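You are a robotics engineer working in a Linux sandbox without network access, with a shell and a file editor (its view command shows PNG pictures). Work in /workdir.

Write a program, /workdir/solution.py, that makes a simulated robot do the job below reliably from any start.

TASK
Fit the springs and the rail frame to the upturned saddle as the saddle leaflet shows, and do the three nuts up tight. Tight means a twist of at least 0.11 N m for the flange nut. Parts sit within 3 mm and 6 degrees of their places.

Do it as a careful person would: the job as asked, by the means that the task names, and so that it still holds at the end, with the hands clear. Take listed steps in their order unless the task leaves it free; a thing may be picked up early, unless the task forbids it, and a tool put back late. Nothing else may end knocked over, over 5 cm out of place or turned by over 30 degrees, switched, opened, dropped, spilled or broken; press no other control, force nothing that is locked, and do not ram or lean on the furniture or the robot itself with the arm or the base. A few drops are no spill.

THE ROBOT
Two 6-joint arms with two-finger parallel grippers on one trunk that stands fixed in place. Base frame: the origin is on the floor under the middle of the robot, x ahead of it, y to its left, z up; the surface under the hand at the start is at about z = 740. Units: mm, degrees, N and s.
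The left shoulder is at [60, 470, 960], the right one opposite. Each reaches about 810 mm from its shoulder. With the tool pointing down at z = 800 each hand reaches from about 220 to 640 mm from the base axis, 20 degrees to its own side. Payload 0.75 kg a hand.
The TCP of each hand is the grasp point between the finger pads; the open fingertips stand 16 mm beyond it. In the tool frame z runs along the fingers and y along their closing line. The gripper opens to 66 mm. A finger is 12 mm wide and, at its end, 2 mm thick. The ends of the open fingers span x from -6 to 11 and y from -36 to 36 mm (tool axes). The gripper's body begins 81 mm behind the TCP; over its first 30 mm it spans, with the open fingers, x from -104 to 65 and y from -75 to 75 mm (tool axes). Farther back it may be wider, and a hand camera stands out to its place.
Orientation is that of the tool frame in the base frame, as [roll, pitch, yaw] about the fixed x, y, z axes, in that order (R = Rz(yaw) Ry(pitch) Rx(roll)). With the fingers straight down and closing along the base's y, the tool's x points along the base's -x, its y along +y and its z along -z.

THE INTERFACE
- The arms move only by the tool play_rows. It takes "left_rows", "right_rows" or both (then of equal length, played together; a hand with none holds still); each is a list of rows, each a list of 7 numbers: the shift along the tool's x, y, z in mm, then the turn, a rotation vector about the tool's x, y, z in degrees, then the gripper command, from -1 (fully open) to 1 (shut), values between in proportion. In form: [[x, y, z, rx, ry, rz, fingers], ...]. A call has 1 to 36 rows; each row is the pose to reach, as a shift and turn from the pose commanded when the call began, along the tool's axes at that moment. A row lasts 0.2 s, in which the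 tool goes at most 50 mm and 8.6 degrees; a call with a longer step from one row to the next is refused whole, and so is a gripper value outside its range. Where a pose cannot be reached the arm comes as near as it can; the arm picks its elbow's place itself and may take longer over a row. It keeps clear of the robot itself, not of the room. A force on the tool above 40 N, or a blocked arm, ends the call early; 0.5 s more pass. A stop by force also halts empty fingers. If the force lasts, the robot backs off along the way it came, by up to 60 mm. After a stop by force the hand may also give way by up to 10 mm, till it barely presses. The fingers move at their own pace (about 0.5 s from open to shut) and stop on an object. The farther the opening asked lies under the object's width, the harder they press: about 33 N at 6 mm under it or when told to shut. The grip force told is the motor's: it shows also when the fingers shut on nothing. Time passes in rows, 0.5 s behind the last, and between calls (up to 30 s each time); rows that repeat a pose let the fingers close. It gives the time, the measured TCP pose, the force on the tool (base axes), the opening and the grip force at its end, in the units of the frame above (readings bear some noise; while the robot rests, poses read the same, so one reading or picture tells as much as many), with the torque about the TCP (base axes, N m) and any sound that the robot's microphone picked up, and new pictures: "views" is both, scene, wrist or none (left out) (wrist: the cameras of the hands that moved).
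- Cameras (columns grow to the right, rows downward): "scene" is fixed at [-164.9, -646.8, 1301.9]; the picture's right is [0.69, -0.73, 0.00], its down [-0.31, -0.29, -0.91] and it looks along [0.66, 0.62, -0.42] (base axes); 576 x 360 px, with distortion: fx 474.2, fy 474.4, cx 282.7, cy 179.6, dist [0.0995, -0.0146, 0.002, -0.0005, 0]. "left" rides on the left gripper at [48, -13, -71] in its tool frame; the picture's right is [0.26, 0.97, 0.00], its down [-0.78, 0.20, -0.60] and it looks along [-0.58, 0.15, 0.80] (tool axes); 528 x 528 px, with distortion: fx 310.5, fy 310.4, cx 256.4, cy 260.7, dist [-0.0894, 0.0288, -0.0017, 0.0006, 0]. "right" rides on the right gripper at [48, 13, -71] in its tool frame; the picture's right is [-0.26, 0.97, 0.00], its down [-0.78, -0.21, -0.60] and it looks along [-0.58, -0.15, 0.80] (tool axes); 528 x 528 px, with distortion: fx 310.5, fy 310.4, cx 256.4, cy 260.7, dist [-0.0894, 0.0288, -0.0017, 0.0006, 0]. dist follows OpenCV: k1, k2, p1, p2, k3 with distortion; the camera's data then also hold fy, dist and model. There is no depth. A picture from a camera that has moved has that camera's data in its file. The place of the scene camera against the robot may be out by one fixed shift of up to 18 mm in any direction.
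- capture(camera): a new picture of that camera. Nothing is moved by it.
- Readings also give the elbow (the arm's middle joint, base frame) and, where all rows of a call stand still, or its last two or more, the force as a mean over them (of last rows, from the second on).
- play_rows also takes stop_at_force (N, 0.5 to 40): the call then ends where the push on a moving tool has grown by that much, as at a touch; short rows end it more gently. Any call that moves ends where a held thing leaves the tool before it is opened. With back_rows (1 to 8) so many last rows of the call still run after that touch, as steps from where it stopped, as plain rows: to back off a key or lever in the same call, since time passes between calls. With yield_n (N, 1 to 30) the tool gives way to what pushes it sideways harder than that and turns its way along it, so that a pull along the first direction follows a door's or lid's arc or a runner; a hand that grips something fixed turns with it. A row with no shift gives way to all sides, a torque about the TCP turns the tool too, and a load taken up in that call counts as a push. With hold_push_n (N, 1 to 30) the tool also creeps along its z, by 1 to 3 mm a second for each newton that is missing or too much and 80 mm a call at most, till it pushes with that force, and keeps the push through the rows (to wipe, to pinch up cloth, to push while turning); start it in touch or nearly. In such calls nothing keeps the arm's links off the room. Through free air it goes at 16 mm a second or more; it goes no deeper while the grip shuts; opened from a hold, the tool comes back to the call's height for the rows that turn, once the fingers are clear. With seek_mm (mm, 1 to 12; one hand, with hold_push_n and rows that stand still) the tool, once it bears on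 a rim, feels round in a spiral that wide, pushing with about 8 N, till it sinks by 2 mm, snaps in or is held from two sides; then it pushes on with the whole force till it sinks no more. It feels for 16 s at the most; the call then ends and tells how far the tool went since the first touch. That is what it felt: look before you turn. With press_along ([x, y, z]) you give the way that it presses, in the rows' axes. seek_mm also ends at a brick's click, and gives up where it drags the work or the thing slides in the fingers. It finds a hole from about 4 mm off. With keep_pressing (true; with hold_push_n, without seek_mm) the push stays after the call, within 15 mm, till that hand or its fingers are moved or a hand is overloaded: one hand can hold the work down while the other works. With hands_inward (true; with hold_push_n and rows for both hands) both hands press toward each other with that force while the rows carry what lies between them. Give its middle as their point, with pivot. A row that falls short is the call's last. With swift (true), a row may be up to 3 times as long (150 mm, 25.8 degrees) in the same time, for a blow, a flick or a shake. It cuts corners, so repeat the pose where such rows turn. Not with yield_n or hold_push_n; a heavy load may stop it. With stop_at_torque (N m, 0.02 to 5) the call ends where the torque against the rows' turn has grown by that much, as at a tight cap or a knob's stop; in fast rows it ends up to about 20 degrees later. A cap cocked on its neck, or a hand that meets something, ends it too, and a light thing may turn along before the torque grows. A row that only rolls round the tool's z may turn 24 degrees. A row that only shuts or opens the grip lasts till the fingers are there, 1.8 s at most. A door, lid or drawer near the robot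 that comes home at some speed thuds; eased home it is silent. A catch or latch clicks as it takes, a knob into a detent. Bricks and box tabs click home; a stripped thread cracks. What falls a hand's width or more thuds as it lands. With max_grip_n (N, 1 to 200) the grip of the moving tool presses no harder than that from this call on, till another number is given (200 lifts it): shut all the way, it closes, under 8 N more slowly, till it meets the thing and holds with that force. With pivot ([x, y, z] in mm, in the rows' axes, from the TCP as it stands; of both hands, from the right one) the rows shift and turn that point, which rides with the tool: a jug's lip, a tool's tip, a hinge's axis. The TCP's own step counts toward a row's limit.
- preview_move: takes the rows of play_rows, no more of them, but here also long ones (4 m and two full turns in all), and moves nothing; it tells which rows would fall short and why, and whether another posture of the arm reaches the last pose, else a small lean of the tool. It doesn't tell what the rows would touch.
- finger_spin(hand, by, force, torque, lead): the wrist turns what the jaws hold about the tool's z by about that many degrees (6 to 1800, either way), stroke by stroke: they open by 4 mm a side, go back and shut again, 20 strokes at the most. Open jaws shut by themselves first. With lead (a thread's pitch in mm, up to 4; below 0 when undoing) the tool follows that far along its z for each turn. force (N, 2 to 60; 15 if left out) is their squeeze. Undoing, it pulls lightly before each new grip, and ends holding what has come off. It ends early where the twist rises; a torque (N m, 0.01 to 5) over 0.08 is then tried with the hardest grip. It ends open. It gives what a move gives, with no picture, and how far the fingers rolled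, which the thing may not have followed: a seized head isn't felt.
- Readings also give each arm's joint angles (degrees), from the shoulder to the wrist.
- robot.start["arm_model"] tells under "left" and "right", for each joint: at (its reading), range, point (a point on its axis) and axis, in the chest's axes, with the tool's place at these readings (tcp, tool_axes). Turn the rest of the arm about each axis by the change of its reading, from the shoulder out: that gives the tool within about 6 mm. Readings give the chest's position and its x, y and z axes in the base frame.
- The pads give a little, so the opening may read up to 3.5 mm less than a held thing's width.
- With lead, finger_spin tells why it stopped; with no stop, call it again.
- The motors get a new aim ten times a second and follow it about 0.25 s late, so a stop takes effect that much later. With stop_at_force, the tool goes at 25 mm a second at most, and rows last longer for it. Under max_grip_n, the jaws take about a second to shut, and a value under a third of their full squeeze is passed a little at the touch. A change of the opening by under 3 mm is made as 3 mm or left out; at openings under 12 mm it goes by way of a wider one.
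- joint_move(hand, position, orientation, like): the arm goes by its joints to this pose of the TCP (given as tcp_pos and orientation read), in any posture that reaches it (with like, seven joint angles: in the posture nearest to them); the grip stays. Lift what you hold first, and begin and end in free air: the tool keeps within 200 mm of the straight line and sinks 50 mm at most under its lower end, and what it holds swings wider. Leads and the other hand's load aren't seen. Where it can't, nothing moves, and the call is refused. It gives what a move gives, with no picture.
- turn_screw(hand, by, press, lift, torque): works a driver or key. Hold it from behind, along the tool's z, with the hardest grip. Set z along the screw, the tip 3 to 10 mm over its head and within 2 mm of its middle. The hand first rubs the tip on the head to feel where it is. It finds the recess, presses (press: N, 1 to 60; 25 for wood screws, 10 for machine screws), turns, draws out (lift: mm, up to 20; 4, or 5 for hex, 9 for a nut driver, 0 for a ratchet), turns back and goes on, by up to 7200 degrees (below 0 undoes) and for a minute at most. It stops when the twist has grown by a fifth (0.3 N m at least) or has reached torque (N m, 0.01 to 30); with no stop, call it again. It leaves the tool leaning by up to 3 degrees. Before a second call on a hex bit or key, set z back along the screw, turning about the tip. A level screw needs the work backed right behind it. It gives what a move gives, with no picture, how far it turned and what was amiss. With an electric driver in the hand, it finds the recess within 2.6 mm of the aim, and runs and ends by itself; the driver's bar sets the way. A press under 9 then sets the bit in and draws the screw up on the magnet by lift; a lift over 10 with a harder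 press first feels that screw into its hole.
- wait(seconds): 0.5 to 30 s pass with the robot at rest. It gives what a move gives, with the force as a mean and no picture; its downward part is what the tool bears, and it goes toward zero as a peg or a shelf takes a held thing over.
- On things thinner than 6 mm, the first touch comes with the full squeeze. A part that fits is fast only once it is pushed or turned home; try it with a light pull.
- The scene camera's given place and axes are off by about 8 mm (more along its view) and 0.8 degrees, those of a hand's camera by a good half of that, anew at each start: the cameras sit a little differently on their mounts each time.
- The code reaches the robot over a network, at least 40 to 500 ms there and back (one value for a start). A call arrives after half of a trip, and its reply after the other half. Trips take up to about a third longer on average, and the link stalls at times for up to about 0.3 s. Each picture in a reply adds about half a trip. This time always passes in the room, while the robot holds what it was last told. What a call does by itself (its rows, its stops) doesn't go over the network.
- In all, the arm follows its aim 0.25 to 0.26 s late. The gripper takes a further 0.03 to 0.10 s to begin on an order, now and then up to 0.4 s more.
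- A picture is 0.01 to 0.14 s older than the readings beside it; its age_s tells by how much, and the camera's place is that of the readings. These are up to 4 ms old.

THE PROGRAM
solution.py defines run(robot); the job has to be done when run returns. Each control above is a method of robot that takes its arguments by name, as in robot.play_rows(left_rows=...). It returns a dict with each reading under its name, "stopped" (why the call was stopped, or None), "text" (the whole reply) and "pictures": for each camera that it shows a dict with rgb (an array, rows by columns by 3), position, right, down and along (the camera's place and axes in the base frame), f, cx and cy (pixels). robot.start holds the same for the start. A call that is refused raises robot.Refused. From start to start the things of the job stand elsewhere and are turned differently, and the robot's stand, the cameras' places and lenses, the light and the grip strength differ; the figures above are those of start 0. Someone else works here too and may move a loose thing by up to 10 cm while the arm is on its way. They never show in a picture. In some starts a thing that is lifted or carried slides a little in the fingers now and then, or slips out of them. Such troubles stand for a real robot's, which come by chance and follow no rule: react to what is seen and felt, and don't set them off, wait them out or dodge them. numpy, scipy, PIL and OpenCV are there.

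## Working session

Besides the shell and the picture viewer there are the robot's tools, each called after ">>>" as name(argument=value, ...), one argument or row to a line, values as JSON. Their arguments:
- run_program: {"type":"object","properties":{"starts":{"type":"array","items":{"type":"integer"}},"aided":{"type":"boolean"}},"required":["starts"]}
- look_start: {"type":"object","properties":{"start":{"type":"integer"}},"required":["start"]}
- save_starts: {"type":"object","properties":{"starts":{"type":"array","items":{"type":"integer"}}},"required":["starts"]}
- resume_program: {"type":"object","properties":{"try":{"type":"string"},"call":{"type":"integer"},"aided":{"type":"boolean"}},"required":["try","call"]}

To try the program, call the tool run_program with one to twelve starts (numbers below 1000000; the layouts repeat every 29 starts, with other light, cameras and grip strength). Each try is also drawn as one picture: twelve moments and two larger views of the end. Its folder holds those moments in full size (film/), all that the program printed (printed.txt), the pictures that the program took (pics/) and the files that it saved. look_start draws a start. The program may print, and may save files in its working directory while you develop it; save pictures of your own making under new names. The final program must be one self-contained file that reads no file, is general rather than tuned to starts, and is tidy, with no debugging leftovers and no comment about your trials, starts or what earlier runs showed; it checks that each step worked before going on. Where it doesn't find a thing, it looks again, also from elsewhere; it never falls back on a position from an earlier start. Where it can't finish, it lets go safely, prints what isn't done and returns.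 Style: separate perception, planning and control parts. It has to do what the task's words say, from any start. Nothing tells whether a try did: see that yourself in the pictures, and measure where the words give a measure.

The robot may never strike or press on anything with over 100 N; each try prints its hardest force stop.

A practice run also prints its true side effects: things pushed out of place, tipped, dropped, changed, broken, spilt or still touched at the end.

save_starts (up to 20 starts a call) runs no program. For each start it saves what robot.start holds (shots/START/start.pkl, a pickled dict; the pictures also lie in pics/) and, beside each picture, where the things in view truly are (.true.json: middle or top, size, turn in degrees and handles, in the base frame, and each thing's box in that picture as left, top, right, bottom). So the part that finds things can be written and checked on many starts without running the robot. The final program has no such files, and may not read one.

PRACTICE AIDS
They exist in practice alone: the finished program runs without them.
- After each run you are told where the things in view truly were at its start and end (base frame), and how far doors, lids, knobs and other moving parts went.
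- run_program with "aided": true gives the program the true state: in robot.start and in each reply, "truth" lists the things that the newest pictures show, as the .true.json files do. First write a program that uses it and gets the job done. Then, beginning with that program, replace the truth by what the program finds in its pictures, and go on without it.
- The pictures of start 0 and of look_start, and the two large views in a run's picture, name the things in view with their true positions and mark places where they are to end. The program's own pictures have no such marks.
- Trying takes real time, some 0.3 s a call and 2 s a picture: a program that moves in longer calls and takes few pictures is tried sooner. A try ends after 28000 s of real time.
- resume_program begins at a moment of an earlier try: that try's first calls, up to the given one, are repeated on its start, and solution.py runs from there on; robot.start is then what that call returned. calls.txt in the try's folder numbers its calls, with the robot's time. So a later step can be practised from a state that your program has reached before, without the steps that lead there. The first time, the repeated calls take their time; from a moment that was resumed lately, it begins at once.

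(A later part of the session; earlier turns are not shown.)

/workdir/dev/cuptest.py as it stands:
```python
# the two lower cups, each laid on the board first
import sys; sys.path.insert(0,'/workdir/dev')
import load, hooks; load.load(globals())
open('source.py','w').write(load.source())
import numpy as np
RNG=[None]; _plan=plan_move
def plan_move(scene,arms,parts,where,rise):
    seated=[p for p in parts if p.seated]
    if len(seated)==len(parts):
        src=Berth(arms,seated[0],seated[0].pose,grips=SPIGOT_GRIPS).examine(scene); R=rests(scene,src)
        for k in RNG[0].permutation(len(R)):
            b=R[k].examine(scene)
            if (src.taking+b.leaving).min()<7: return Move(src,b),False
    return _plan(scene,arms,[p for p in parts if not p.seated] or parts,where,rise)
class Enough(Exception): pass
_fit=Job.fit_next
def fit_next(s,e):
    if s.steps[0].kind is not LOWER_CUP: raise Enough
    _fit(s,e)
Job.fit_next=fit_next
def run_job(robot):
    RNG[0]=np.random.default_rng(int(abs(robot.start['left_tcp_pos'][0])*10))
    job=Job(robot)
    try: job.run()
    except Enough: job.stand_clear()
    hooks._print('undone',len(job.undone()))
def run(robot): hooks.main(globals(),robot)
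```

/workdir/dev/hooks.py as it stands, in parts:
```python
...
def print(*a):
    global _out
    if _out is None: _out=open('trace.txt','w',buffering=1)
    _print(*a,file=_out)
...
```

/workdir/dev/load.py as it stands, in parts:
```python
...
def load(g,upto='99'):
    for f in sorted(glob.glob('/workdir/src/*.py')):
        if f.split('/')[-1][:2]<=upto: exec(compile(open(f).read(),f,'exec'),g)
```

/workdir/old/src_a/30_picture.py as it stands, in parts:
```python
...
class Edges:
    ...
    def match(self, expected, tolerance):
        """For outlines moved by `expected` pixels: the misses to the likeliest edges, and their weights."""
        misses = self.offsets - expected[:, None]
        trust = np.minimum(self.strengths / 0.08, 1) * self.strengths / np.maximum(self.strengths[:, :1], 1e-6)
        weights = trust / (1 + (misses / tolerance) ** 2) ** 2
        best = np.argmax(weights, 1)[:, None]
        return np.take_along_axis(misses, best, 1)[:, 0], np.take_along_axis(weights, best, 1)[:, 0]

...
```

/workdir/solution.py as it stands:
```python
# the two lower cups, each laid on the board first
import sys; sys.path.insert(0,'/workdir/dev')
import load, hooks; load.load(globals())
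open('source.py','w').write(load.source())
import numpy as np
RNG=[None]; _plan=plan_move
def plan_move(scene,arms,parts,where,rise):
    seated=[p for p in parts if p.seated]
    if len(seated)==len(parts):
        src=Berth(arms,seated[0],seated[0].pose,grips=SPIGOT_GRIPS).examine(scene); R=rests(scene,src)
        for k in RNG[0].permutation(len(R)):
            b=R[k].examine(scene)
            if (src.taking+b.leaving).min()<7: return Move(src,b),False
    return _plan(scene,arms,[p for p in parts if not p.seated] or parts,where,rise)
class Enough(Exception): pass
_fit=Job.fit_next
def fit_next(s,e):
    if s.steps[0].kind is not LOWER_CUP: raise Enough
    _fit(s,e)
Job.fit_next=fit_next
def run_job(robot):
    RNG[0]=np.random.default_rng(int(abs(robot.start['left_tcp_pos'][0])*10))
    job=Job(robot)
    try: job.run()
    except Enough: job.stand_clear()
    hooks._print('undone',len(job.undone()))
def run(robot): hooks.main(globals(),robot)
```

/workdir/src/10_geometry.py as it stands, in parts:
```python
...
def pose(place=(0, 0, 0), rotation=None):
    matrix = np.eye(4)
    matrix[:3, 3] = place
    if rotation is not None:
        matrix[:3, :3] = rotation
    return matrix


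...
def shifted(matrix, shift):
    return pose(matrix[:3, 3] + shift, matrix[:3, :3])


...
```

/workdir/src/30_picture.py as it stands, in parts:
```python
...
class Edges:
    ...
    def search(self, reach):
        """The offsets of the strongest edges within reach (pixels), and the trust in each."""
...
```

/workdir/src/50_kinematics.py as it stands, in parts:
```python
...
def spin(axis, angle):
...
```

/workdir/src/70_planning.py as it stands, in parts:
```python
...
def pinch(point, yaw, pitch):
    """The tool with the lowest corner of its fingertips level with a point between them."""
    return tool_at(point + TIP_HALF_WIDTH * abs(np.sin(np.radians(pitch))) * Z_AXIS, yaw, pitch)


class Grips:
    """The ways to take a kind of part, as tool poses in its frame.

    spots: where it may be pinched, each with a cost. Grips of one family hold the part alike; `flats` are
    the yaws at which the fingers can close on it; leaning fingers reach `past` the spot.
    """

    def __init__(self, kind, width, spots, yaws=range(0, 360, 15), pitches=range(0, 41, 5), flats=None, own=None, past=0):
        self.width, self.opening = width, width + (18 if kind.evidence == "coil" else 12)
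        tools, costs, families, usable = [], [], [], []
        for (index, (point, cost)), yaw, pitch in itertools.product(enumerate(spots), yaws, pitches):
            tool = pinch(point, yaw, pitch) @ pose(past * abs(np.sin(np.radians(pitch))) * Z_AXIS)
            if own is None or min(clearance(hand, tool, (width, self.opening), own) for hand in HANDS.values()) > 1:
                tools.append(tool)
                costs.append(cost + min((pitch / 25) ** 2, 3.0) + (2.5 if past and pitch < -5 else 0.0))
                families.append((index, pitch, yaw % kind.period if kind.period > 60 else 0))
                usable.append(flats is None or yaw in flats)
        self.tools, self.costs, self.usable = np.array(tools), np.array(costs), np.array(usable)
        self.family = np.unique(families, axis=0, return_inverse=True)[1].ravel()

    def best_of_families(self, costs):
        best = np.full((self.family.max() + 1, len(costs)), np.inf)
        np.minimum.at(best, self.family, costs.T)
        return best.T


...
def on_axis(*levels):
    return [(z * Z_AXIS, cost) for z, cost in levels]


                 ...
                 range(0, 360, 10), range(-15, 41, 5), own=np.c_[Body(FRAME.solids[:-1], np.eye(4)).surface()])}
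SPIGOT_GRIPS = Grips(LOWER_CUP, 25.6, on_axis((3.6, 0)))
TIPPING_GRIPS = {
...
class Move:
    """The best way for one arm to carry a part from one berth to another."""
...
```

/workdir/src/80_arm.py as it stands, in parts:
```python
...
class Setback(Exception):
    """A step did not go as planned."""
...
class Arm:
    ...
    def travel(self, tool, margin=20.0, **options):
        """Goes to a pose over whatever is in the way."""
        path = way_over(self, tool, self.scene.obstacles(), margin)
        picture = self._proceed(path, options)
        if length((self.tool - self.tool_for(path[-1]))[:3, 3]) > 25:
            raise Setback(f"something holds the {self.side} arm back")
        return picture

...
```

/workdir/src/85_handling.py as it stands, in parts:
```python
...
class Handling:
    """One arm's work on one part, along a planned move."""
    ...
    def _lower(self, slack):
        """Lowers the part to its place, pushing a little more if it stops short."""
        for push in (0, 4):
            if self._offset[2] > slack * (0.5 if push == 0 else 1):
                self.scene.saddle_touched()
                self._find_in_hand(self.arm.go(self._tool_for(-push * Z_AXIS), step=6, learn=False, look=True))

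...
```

```bash
cd /workdir && cat > dev/t_spg.py <<'E'
import glob,re,sys
for d in sorted(glob.glob(f'/workdir/runs/{sys.argv[1]}_start*')):
    tr=open(d+'/trace.txt').read()
    for p in re.split(r'^(?=PLAN )',tr,flags=re.M)[1:]:
        m=re.match(r'PLAN (.*?) (left|right) cost .*pitch (\d+)->(\d+).*from \[(\S+) (\S+) (\S+)\]',p)
        p=re.split(r'^(?:STEP|JOB)',p,flags=re.M)[0]
        g=re.search(r'set_opening 0 .*-> (\S+) gf (\S+)',p)
        if not g: print(d[-3:],'no grip'); continue
        tip=re.findall(r'tip \[\S+ \S+ (\S+)\] err (\[.*?\])',p[:g.start()])[-1]
        h=re.findall(r'IN HAND.*?hold (\[.*?\])',p)
        print(d[-3:],m.group(1)[:5],m.group(2)[0],'pitch',m.group(3),'z',m.group(7),'tip over base %.1f'%(float(tip[0])-float(m.group(7))),'op',g.group(1),'gf',g.group(2),h[:1],h[-1:],'dips',p.count('_dip'),re.findall(r'SAY.*Setback: (.{0,60})',p))
E
python3 dev/t_spg.py 046; grep -n -B12 -A3 "refused" runs/046_start257/trace.txt | cut -c1-220
```

```text
252 lower r pitch 25 z 8.0 tip over base 6.1 op 27.2 gf 30.0 ['[-0.1 -0.0 0.5 -0.1 -0.1 -0.0]'] ['[0.1 0.1 0.2 -0.1 0.1 -0.0]'] dips 0 []
252 lower r pitch 25 z 0.0 tip over base 5.6 op 27.2 gf 29.8 ['[-0.3 -0.0 0.4 0.2 -0.5 -0.1]'] ['[-0.0 -0.0 -0.7 0.3 -2.9 -0.1]'] dips 1 []
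252 lower r pitch 35 z 8.0 tip over base 6.3 op 27.2 gf 30.3 ['[-0.2 -0.2 0.2 0.1 0.1 -0.1]'] ['[0.6 -0.2 0.0 0.4 0.4 -0.4]'] dips 0 []
252 lower r pitch 10 z 0.0 tip over base 4.8 op 27.2 gf 29.7 ['[-0.6 0.0 0.4 -0.3 0.4 -0.2]'] ['[-0.5 0.0 0.3 -0.3 0.4 -0.2]'] dips 1 []
253 lower r pitch 10 z 8.0 tip over base 4.7 op 27.5 gf 27.1 ['[-0.4 -0.1 0.6 0.2 -0.6 -0.1]'] ['[-0.3 -0.2 0.6 0.2 -1.0 -0.1]'] dips 0 []
253 lower r pitch 15 z 0.0 tip over base 5.9 op 27.2 gf 26.9 ['[-0.7 -0.1 1.9 0.0 -0.6 -0.2]'] ['[-0.3 0.1 0.8 -0.1 -2.0 -0.2]'] dips 1 []
253 lower r pitch 25 z 8.0 tip over base 4.4 op 33.6 gf 26.4 [] [] dips 0 ['the lower spring cup is not held rightly.']
253 lower r pitch 25 z 8.0 tip over base 5.8 op 26.6 gf 26.7 ['[-1.3 -0.2 1.2 0.0 -0.5 -0.1]'] ['[-1.1 -0.1 0.8 0.1 -0.5 -0.1]'] dips 0 []
253 lower r pitch 0 z 0.0 tip over base 4.4 op 26.9 gf 27.1 ['[0.9 -0.1 1.1 0.1 0.0 -0.2]'] ['[0.6 -0.1 1.5 0.2 -0.6 -0.2]'] dips 1 []
254 lower l pitch 10 z 8.0 tip over base 5.6 op 26.8 gf 33.0 ['[1.0 0.2 1.1 -0.2 -0.4 -0.1]'] ['[1.1 0.2 0.9 -0.3 -0.2 -0.1]'] dips 0 []
254 lower l pitch 30 z 0.0 tip over base 6.6 op 26.4 gf 33.1 ['[0.5 0.2 0.6 -0.2 -0.2 0.4]'] ['[0.8 0.0 -0.1 0.0 -1.0 0.2]'] dips 1 []
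254 lower r pitch 35 z 8.0 tip over base 6.3 op 27.4 gf 32.7 ['[-1.0 -0.2 0.4 0.5 -4.6 -0.2]'] ['[-0.8 -0.2 0.1 0.5 -5.0 -0.2]'] dips 0 []
254 lower r pitch 5 z 0.0 tip over base 4.7 op 27.4 gf 32.8 ['[0.7 -0.1 0.4 0.0 -0.3 -0.3]'] ['[0.7 -0.0 0.4 0.1 -0.3 -0.3]'] dips 1 []
255 lower l pitch 0 z 8.0 tip over base 4.9 op 26.7 gf 30.2 ['[-0.8 0.1 1.6 0.1 -0.8 0.2]'] ['[-0.7 0.1 1.3 -0.2 -0.9 0.2]'] dips 0 []
255 lower l pitch 20 z 0.0 tip over base 6.9 op 27.3 gf 30.4 ['[0.0 0.2 2.3 -0.1 -0.5 -0.3]'] ['[0.3 0.0 1.5 -0.1 -1.1 -0.3]'] dips 1 []
255 lower r pitch 25 z 8.0 tip over base 6.9 op 27.3 gf 29.8 ['[-0.1 -0.3 0.2 0.4 -0.2 -0.1]'] ['[0.3 -0.3 -0.4 0.5 -0.7 -0.2]'] dips 0 []
255 lower r pitch 5 z 0.0 tip over base 5.4 op 26.7 gf 30.3 ['[-0.4 -0.1 2.1 0.0 -0.3 0.2]'] ['[-0.5 -0.2 2.4 0.4 -0.6 0.1]'] dips 1 []
256 lower l pitch 10 z 8.0 tip over base 5.4 op 27.5 gf 24.2 ['[-0.2 0.3 1.4 -0.0 -0.4 -0.4]'] ['[-0.1 0.1 1.0 -0.2 -0.9 -0.4]'] dips 0 []
256 lower l pitch 15 z 0.0 tip over base 6.2 op 26.9 gf 23.9 ['[0.6 0.2 1.2 -0.3 -0.4 0.3]'] ['[0.7 0.2 0.9 -0.4 -0.9 0.3]'] dips 1 []
256 lower l pitch 0 z 8.0 tip over base 3.4 op 26.9 gf 24.1 ['[1.3 0.0 -0.1 -0.0 -0.3 0.2]'] ['[1.3 0.0 -0.1 -0.1 -0.2 0.2]'] dips 0 []
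256 lower l pitch 0 z 0.0 tip over base 4.6 op 26.9 gf 23.8 ['[-0.2 -0.1 1.3 -0.0 -0.2 0.2]'] ['[-0.5 0.1 1.7 0.0 -0.2 0.2]'] dips 1 []
257 lower l pitch 30 z 8.0 tip over base 7.3 op 27.3 gf 32.8 ['[0.5 0.0 1.0 0.1 -1.6 -0.0]'] ['[0.5 0.0 1.0 0.1 -1.6 -0.0]'] dips 0 ['the left arm was stopped on its way (stopped in row 6 (left ']
257 lower r pitch 25 z 8.0 tip over base 7.1 op 27.3 gf 32.8 ['[1.2 -0.2 1.1 0.5 -1.4 -0.2]'] ['[1.2 -0.2 1.1 0.5 -1.4 -0.2]'] dips 0 ['the right arm was stopped on its way (stopped in row 14 (rig']
257 upper r pitch 40 z 0.0 tip over base 4.6 op 40.8 gf 32.8 ['[0.7 -0.1 -0.6 -0.0 0.4 0.3]'] ['[0.7 -0.1 -0.6 -0.0 0.4 0.3]'] dips 0 ['the right arm refused a move: row 19 steps farther than a ro']
257 upper r pitch 40 z 0.0 tip over base 5.2 op 40.8 gf 32.5 ['[0.2 -0.0 -0.2 0.0 0.4 0.1]'] ['[0.2 -0.0 -0.2 0.0 0.4 0.1]'] dips 0 []
257 lower r pitch 15 z 0.0 tip over base 5.3 op 26.8 gf 32.9 ['[0.8 -0.2 0.4 0.2 -0.1 -0.0]'] ['[0.7 -0.1 0.4 0.0 -0.4 0.0]'] dips 1 []
257 upper l pitch 40 z 4.0 tip over base 6.5 op 39.5 gf 32.5 ['[-0.4 -0.0 1.1 0.0 -0.2 -0.1]'] ['[-0.4 -0.0 1.1 0.0 -0.2 -0.1]'] dips 0 []
257 lower l pitch 20 z 0.0 tip over base 6.1 op 26.5 gf 32.7 ['[-0.1 0.2 1.3 -0.5 -0.5 0.3]'] ['[-0.3 0.2 1.7 -0.1 -0.5 0.1]'] dips 1 []
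258 lower l pitch 10 z 8.0 tip over base 4.4 op 26.6 gf 30.9 ['[-1.0 0.2 0.5 0.3 -0.8 0.1]'] ['[-1.0 0.1 0.4 0.1 -0.8 0.1]'] dips 0 []
258 lower l pitch 30 z 0.0 tip over base 7.2 op 0.0 gf 23.8 [] [] dips 0 ['the lower spring cup is not held rightly.']
258 lower l pitch 30 z 0.0 tip over base 6.4 op 26.6 gf 30.4 ['[-0.3 0.3 0.9 -0.4 -0.8 0.2]'] ['[-0.1 0.3 0.4 -0.7 -1.0 0.4]'] dips 1 []
258 lower r pitch 35 z 8.0 tip over base 6.9 op 27.4 gf 30.9 ['[-0.7 -0.2 1.3 0.1 0.2 -0.2]'] ['[-0.3 -0.2 0.3 -0.0 -0.1 -0.1]'] dips 0 []
258 lower r pitch 5 z 0.0 tip over base 4.8 op 26.6 gf 30.8 ['[0.4 -0.2 0.6 -0.1 -0.5 0.1]'] ['[1.1 -0.2 1.0 -0.2 -2.2 0.1]'] dips 4 []
259 lower r pitch 5 z 8.0 tip over base 4.1 op 27.3 gf 23.3 ['[-1.1 0.1 1.1 0.1 -0.3 0.1]'] ['[-1.4 -0.1 1.5 -0.0 -0.5 0.1]'] dips 0 []
259 lower r pitch 5 z 0.0 tip over base 4.7 op 27.3 gf 23.1 ['[0.4 -0.2 0.8 -0.2 -0.3 0.2]'] ['[0.8 0.1 0.1 0.3 -1.0 0.1]'] dips 1 []
259 lower l pitch 0 z 8.0 tip over base 3.9 op 27.3 gf 22.9 ['[0.4 0.0 0.7 0.1 -0.4 0.1]'] ['[0.5 -0.0 0.4 -0.0 -0.6 0.1]'] dips 0 []
259 lower l pitch 15 z 0.0 tip over base 5.1 op 27.3 gf 23.1 ['[-0.7 0.1 0.6 0.3 -0.6 -0.1]'] ['[-0.5 0.0 0.0 0.0 -2.6 -0.1]'] dips 1 []
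261 lower l pitch 0 z 8.0 tip over base 4.5 op 26.6 gf 33.3 ['[0.3 0.1 1.1 -0.0 -0.7 -0.1]'] ['[0.4 0.0 1.1 -0.1 -0.3 -0.1]'] dips 0 []
261 lower l pitch 10 z 0.0 tip over base 5.2 op 26.6 gf 32.9 ['[-1.0 0.1 0.6 -0.3 -0.0 -0.2]'] ['[-0.8 0.0 0.2 0.1 -0.3 -0.3]'] dips 1 []
261 lower l pitch 0 z 8.0 tip over base 4.7 op 27.4 gf 33.2 ['[-0.8 0.1 1.2 0.1 -0.7 -0.1]'] ['[-0.4 -0.0 0.7 -0.1 -0.4 -0.1]'] dips 0 []
261 lower l pitch 0 z 0.0 tip over base 3.5 op 27.4 gf 33.1 ['[0.0 0.0 0.2 -0.1 -0.5 -0.2]'] ['[-0.1 0.1 0.3 -0.0 -0.6 -0.2]'] dips 1 []
262 lower r pitch 25 z 8.0 tip over base 5.7 op 27.2 gf 33.4 ['[-1.1 -0.3 1.1 -0.2 -0.5 0.1]'] ['[-1.0 -0.2 0.9 -0.1 -0.5 0.1]'] dips 0 []
262 lower r pitch 25 z 0.0 tip over base 6.3 op 27.2 gf 33.0 ['[-0.8 -0.2 1.2 -0.2 -0.3 0.1]'] ['[-0.6 0.1 0.3 -0.0 -2.8 0.0]'] dips 1 []
262 lower r pitch 35 z 8.0 tip over base 7.5 op 27.2 gf 33.1 ['[0.0 -0.3 1.5 0.1 -0.6 -0.1]'] ['[0.6 -0.2 0.7 0.2 -0.5 -0.1]'] dips 0 []
262 lower r pitch 5 z 0.0 tip over base 5.1 op 26.9 gf 32.4 ['[0.9 -0.1 1.5 -0.1 -0.1 0.1]'] ['[0.6 -0.2 2.0 0.1 -0.4 0.1]'] dips 1 []
263 lower r pitch 20 z 8.0 tip over base 5.4 op 27.3 gf 33.1 ['[-0.7 -0.2 1.1 -0.1 -0.3 0.2]'] ['[-0.5 -0.0 1.1 0.2 -0.9 0.1]'] dips 0 []
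263 lower r pitch 25 z 0.0 tip over base 4.6 op 27.3 gf 32.7 ['[0.7 -0.3 0.9 0.5 -0.4 -0.3]'] ['[1.2 0.1 -0.7 0.2 -1.8 -0.2]'] dips 1 []
263 lower r pitch 35 z 8.0 tip over base 8.2 op 27.3 gf 32.7 ['[1.1 -0.1 1.2 0.7 0.7 -0.1]'] ['[1.5 -0.1 0.7 0.3 -0.3 0.1]'] dips 0 []
263 lower r pitch 15 z 0.0 tip over base 6.1 op 26.7 gf 33.5 ['[0.9 -0.2 0.9 -0.1 -0.1 0.1]'] ['[1.0 -0.2 0.9 -0.1 0.2 0.1]'] dips 1 []
275 lower r pitch 5 z 8.0 tip over base 3.9 op 27.4 gf 33.1 ['[0.3 -0.0 0.2 0.0 0.3 -0.0]'] ['[0.4 0.1 0.0 0.3 0.4 -0.0]'] dips 0 []
275 lower r pitch 5 z 0.0 tip over base 4.2 op 27.4 gf 33.0 ['[-0.9 -0.1 0.4 0.0 -0.4 0.2]'] ['[-0.4 0.1 -0.7 0.1 0.2 0.2]'] dips 1 []
275 lower l pitch 0 z 8.0 tip over base 3.6 op 27.4 gf 32.8 ['[-0.3 0.1 0.2 0.0 -0.5 0.0]'] ['[-0.2 0.0 0.1 -0.0 -0.5 0.0]'] dips 0 []
275 lower l pitch 15 z 0.0 tip over base 5.6 op 27.4 gf 32.5 ['[-0.2 0.1 1.2 0.1 -0.5 -0.3]'] ['[0.0 -0.0 0.8 -0.0 -1.2 -0.2]'] dips 1 []
243-  see#86 right share 0.92 n 128 d [-0.2 0.1 -0.4 -0.0 -0.0 0.1] |u| 1.1 sd [0.20 0.22 0.13] saddle [0.1 -0.3 -0.0]
244-    fit(pin_down) #86 share 0.92 n 84 d [0.0 -0.0 0.3 0.1 0.1 0.0] at [77.8 -15.6 0.3] tilt [0.1 -0.1]
245-    fit(_resight) #86 share 0.89 n 85 d [-0.0 0.0 0.0 0.0 0.0 0.0] at [77.8 -15.6 0.0] tilt [0.0 0.0]
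246-  r c87 t349 rt414 tip [77.7 -15.5 7.9] err [-0.2 0.1 2.3 0.1 -0.1 0.1] q [19 -18 45 43 65 75] F [-12 -4 1] tw 0.01 op 53.8
247-  r c88 t351 rt415 tip [77.6 -15.6 4.6] err [-0.2 -0.1 -1.0 0.0 0.0 0.0] q [19 -18 45 43 65 75] F [-9 -2 -0] tw -0.01 op 53.8
248-  set_opening 0 c89 t352 rt417 -> 40.8 gf 32.8
249-  r c90 t354 rt420 tip [77.7 -15.7 33.1] err [-0.3 -0.1 -1.9 -0.1 0.0 0.2] q [19 -21 46 42 67 76] F [7 2 -3] tw -0.02 op 40.8
250-  see#90 right share 0.97 n 95 d [-0.1 -0.3 -0.1 0.1 0.1 -0.0] |u| 1.0 sd [0.22 0.36 0.28] saddle [0.0 -0.3 -0.0]
251-    fit(_find_in_hand) #90 share 0.95 n 65 d [-0.0 -0.0 0.3 0.3 0.1 0.0] at [77.5 -15.9 28.4] tilt [0.2 -0.4]
252-    fit(_find_in_hand) #90 share 0.95 n 65 d [-0.0 -0.0 0.3 0.3 0.1 0.0] at [77.5 -15.9 28.4] tilt [0.2 -0.4]
253-    IN HAND hold [0.7 -0.1 -0.6 -0.0 0.4 0.3]
254-  tip_out []
255:SAY c91 t354 rt420 Setback: the right arm refused a move: row 19 steps farther than a row can; nothing moved.
256-JOB recover c91 t354 rt420
257-  r c92 t358 rt423 tip [77.7 -16.6 140.5] err [0.0 -0.7 -4.3 -0.3 0.1 0.1] q [19 -30 41 39 77 86] F [8 3 -3] tw -0.00 op 40.8
258-  r c93 t361 rt425 tip [85.0 -35.4 42.9] err [0.8 -1.4 -1.8 -0.3 0.1 -0.1] q [17 -22 46 41 69 77] F [-5 -1 -2] tw -0.04 op 40.8
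```

```bash
cd /workdir && python3 - <<'E'
p='src/70_planning.py'; s=open(p).read()
old=s[s.index("    spots: where it may be pinched"):s.index("            if own is None or min(")]
new='''    spots: where it may be pinched, each with a cost. Grips of one family hold the part alike; `flats` are
    the yaws at which the fingers can close on it; leaning fingers reach `past` the spot, or are set `ahead` of it.
    """

    def __init__(self, kind, width, spots, yaws=range(0, 360, 15), pitches=range(0, 41, 5), flats=None, own=None,
                 past=0, ahead=0):
        self.width, self.opening = width, width + (18 if kind.evidence == "coil" else 12)
        tools, costs, families, usable = [], [], [], []
        for (index, (point, cost)), yaw, pitch in itertools.product(enumerate(spots), yaws, pitches):
            lean = abs(np.sin(np.radians(pitch)))
            tool = pinch(point + ahead * lean * spin(2, yaw)[:, 0], yaw, pitch) @ pose(past * lean * Z_AXIS)
'''
s=s.replace(old,new)
s=s.replace("Grips(LOWER_CUP, 25.6, on_axis((3.6, 0)))","Grips(LOWER_CUP, 26.5, on_axis((3.6, 0)), ahead=4.5)")
open(p,'w').write(s)
p='dev/cuptest.py'; s=open(p).read()
s=s.replace("if (src.taking+b.leaving).min()<7: return Move(src,b),False","""if (src.taking+b.leaving).min()<7 and (b.where[0,3]>40 or k%4==0): return Move(src,b),False""")
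s=s.replace("class Enough","""HOOK=[0]; _lower=Handling._lower
def lower(s,slack):
    if s.anchor is s.scene.saddle and not HOOK[0] and RNG[0].random()<0.5:
        HOOK[0]=1; a=s.arm; hooks.print('HOOKING'); old=s.scene.obstacles
        s.scene.obstacles=lambda but=None: s.scene.surroundings
        try: a.travel(shifted(a.tool,(-10,45,0)),0)
        finally: s.scene.obstacles=old
        raise Setback('test')
    _lower(s,slack)
Handling._lower=lower
class Enough""")
open(p,'w').write(s)
E
python3 - <<'E'
import sys; sys.path.insert(0,'/workdir/dev'); import load; g={}; load.load(g)
import numpy as np
G=g['SPIGOT_GRIPS']
for t in G.tools[:9]:
    c=g['carry'](t,g['FINGER_CORNERS'][0][:2]); print(np.round(c[:,[0,2]],1).tolist())
E
cp dev/cuptest.py solution.py
```

```text
[[-5.5, 3.6], [5.5, 3.7]]
[[-5.1, 3.6], [5.9, 4.7]]
[[-4.6, 3.6], [6.2, 5.6]]
[[-4.1, 3.6], [6.5, 6.5]]
[[-3.6, 3.6], [6.7, 7.5]]
[[-3.1, 3.6], [6.8, 8.3]]
[[-2.5, 3.6], [7.0, 9.2]]
[[-1.9, 3.6], [7.0, 10.0]]
[[-1.3, 3.6], [7.0, 10.7]]
```

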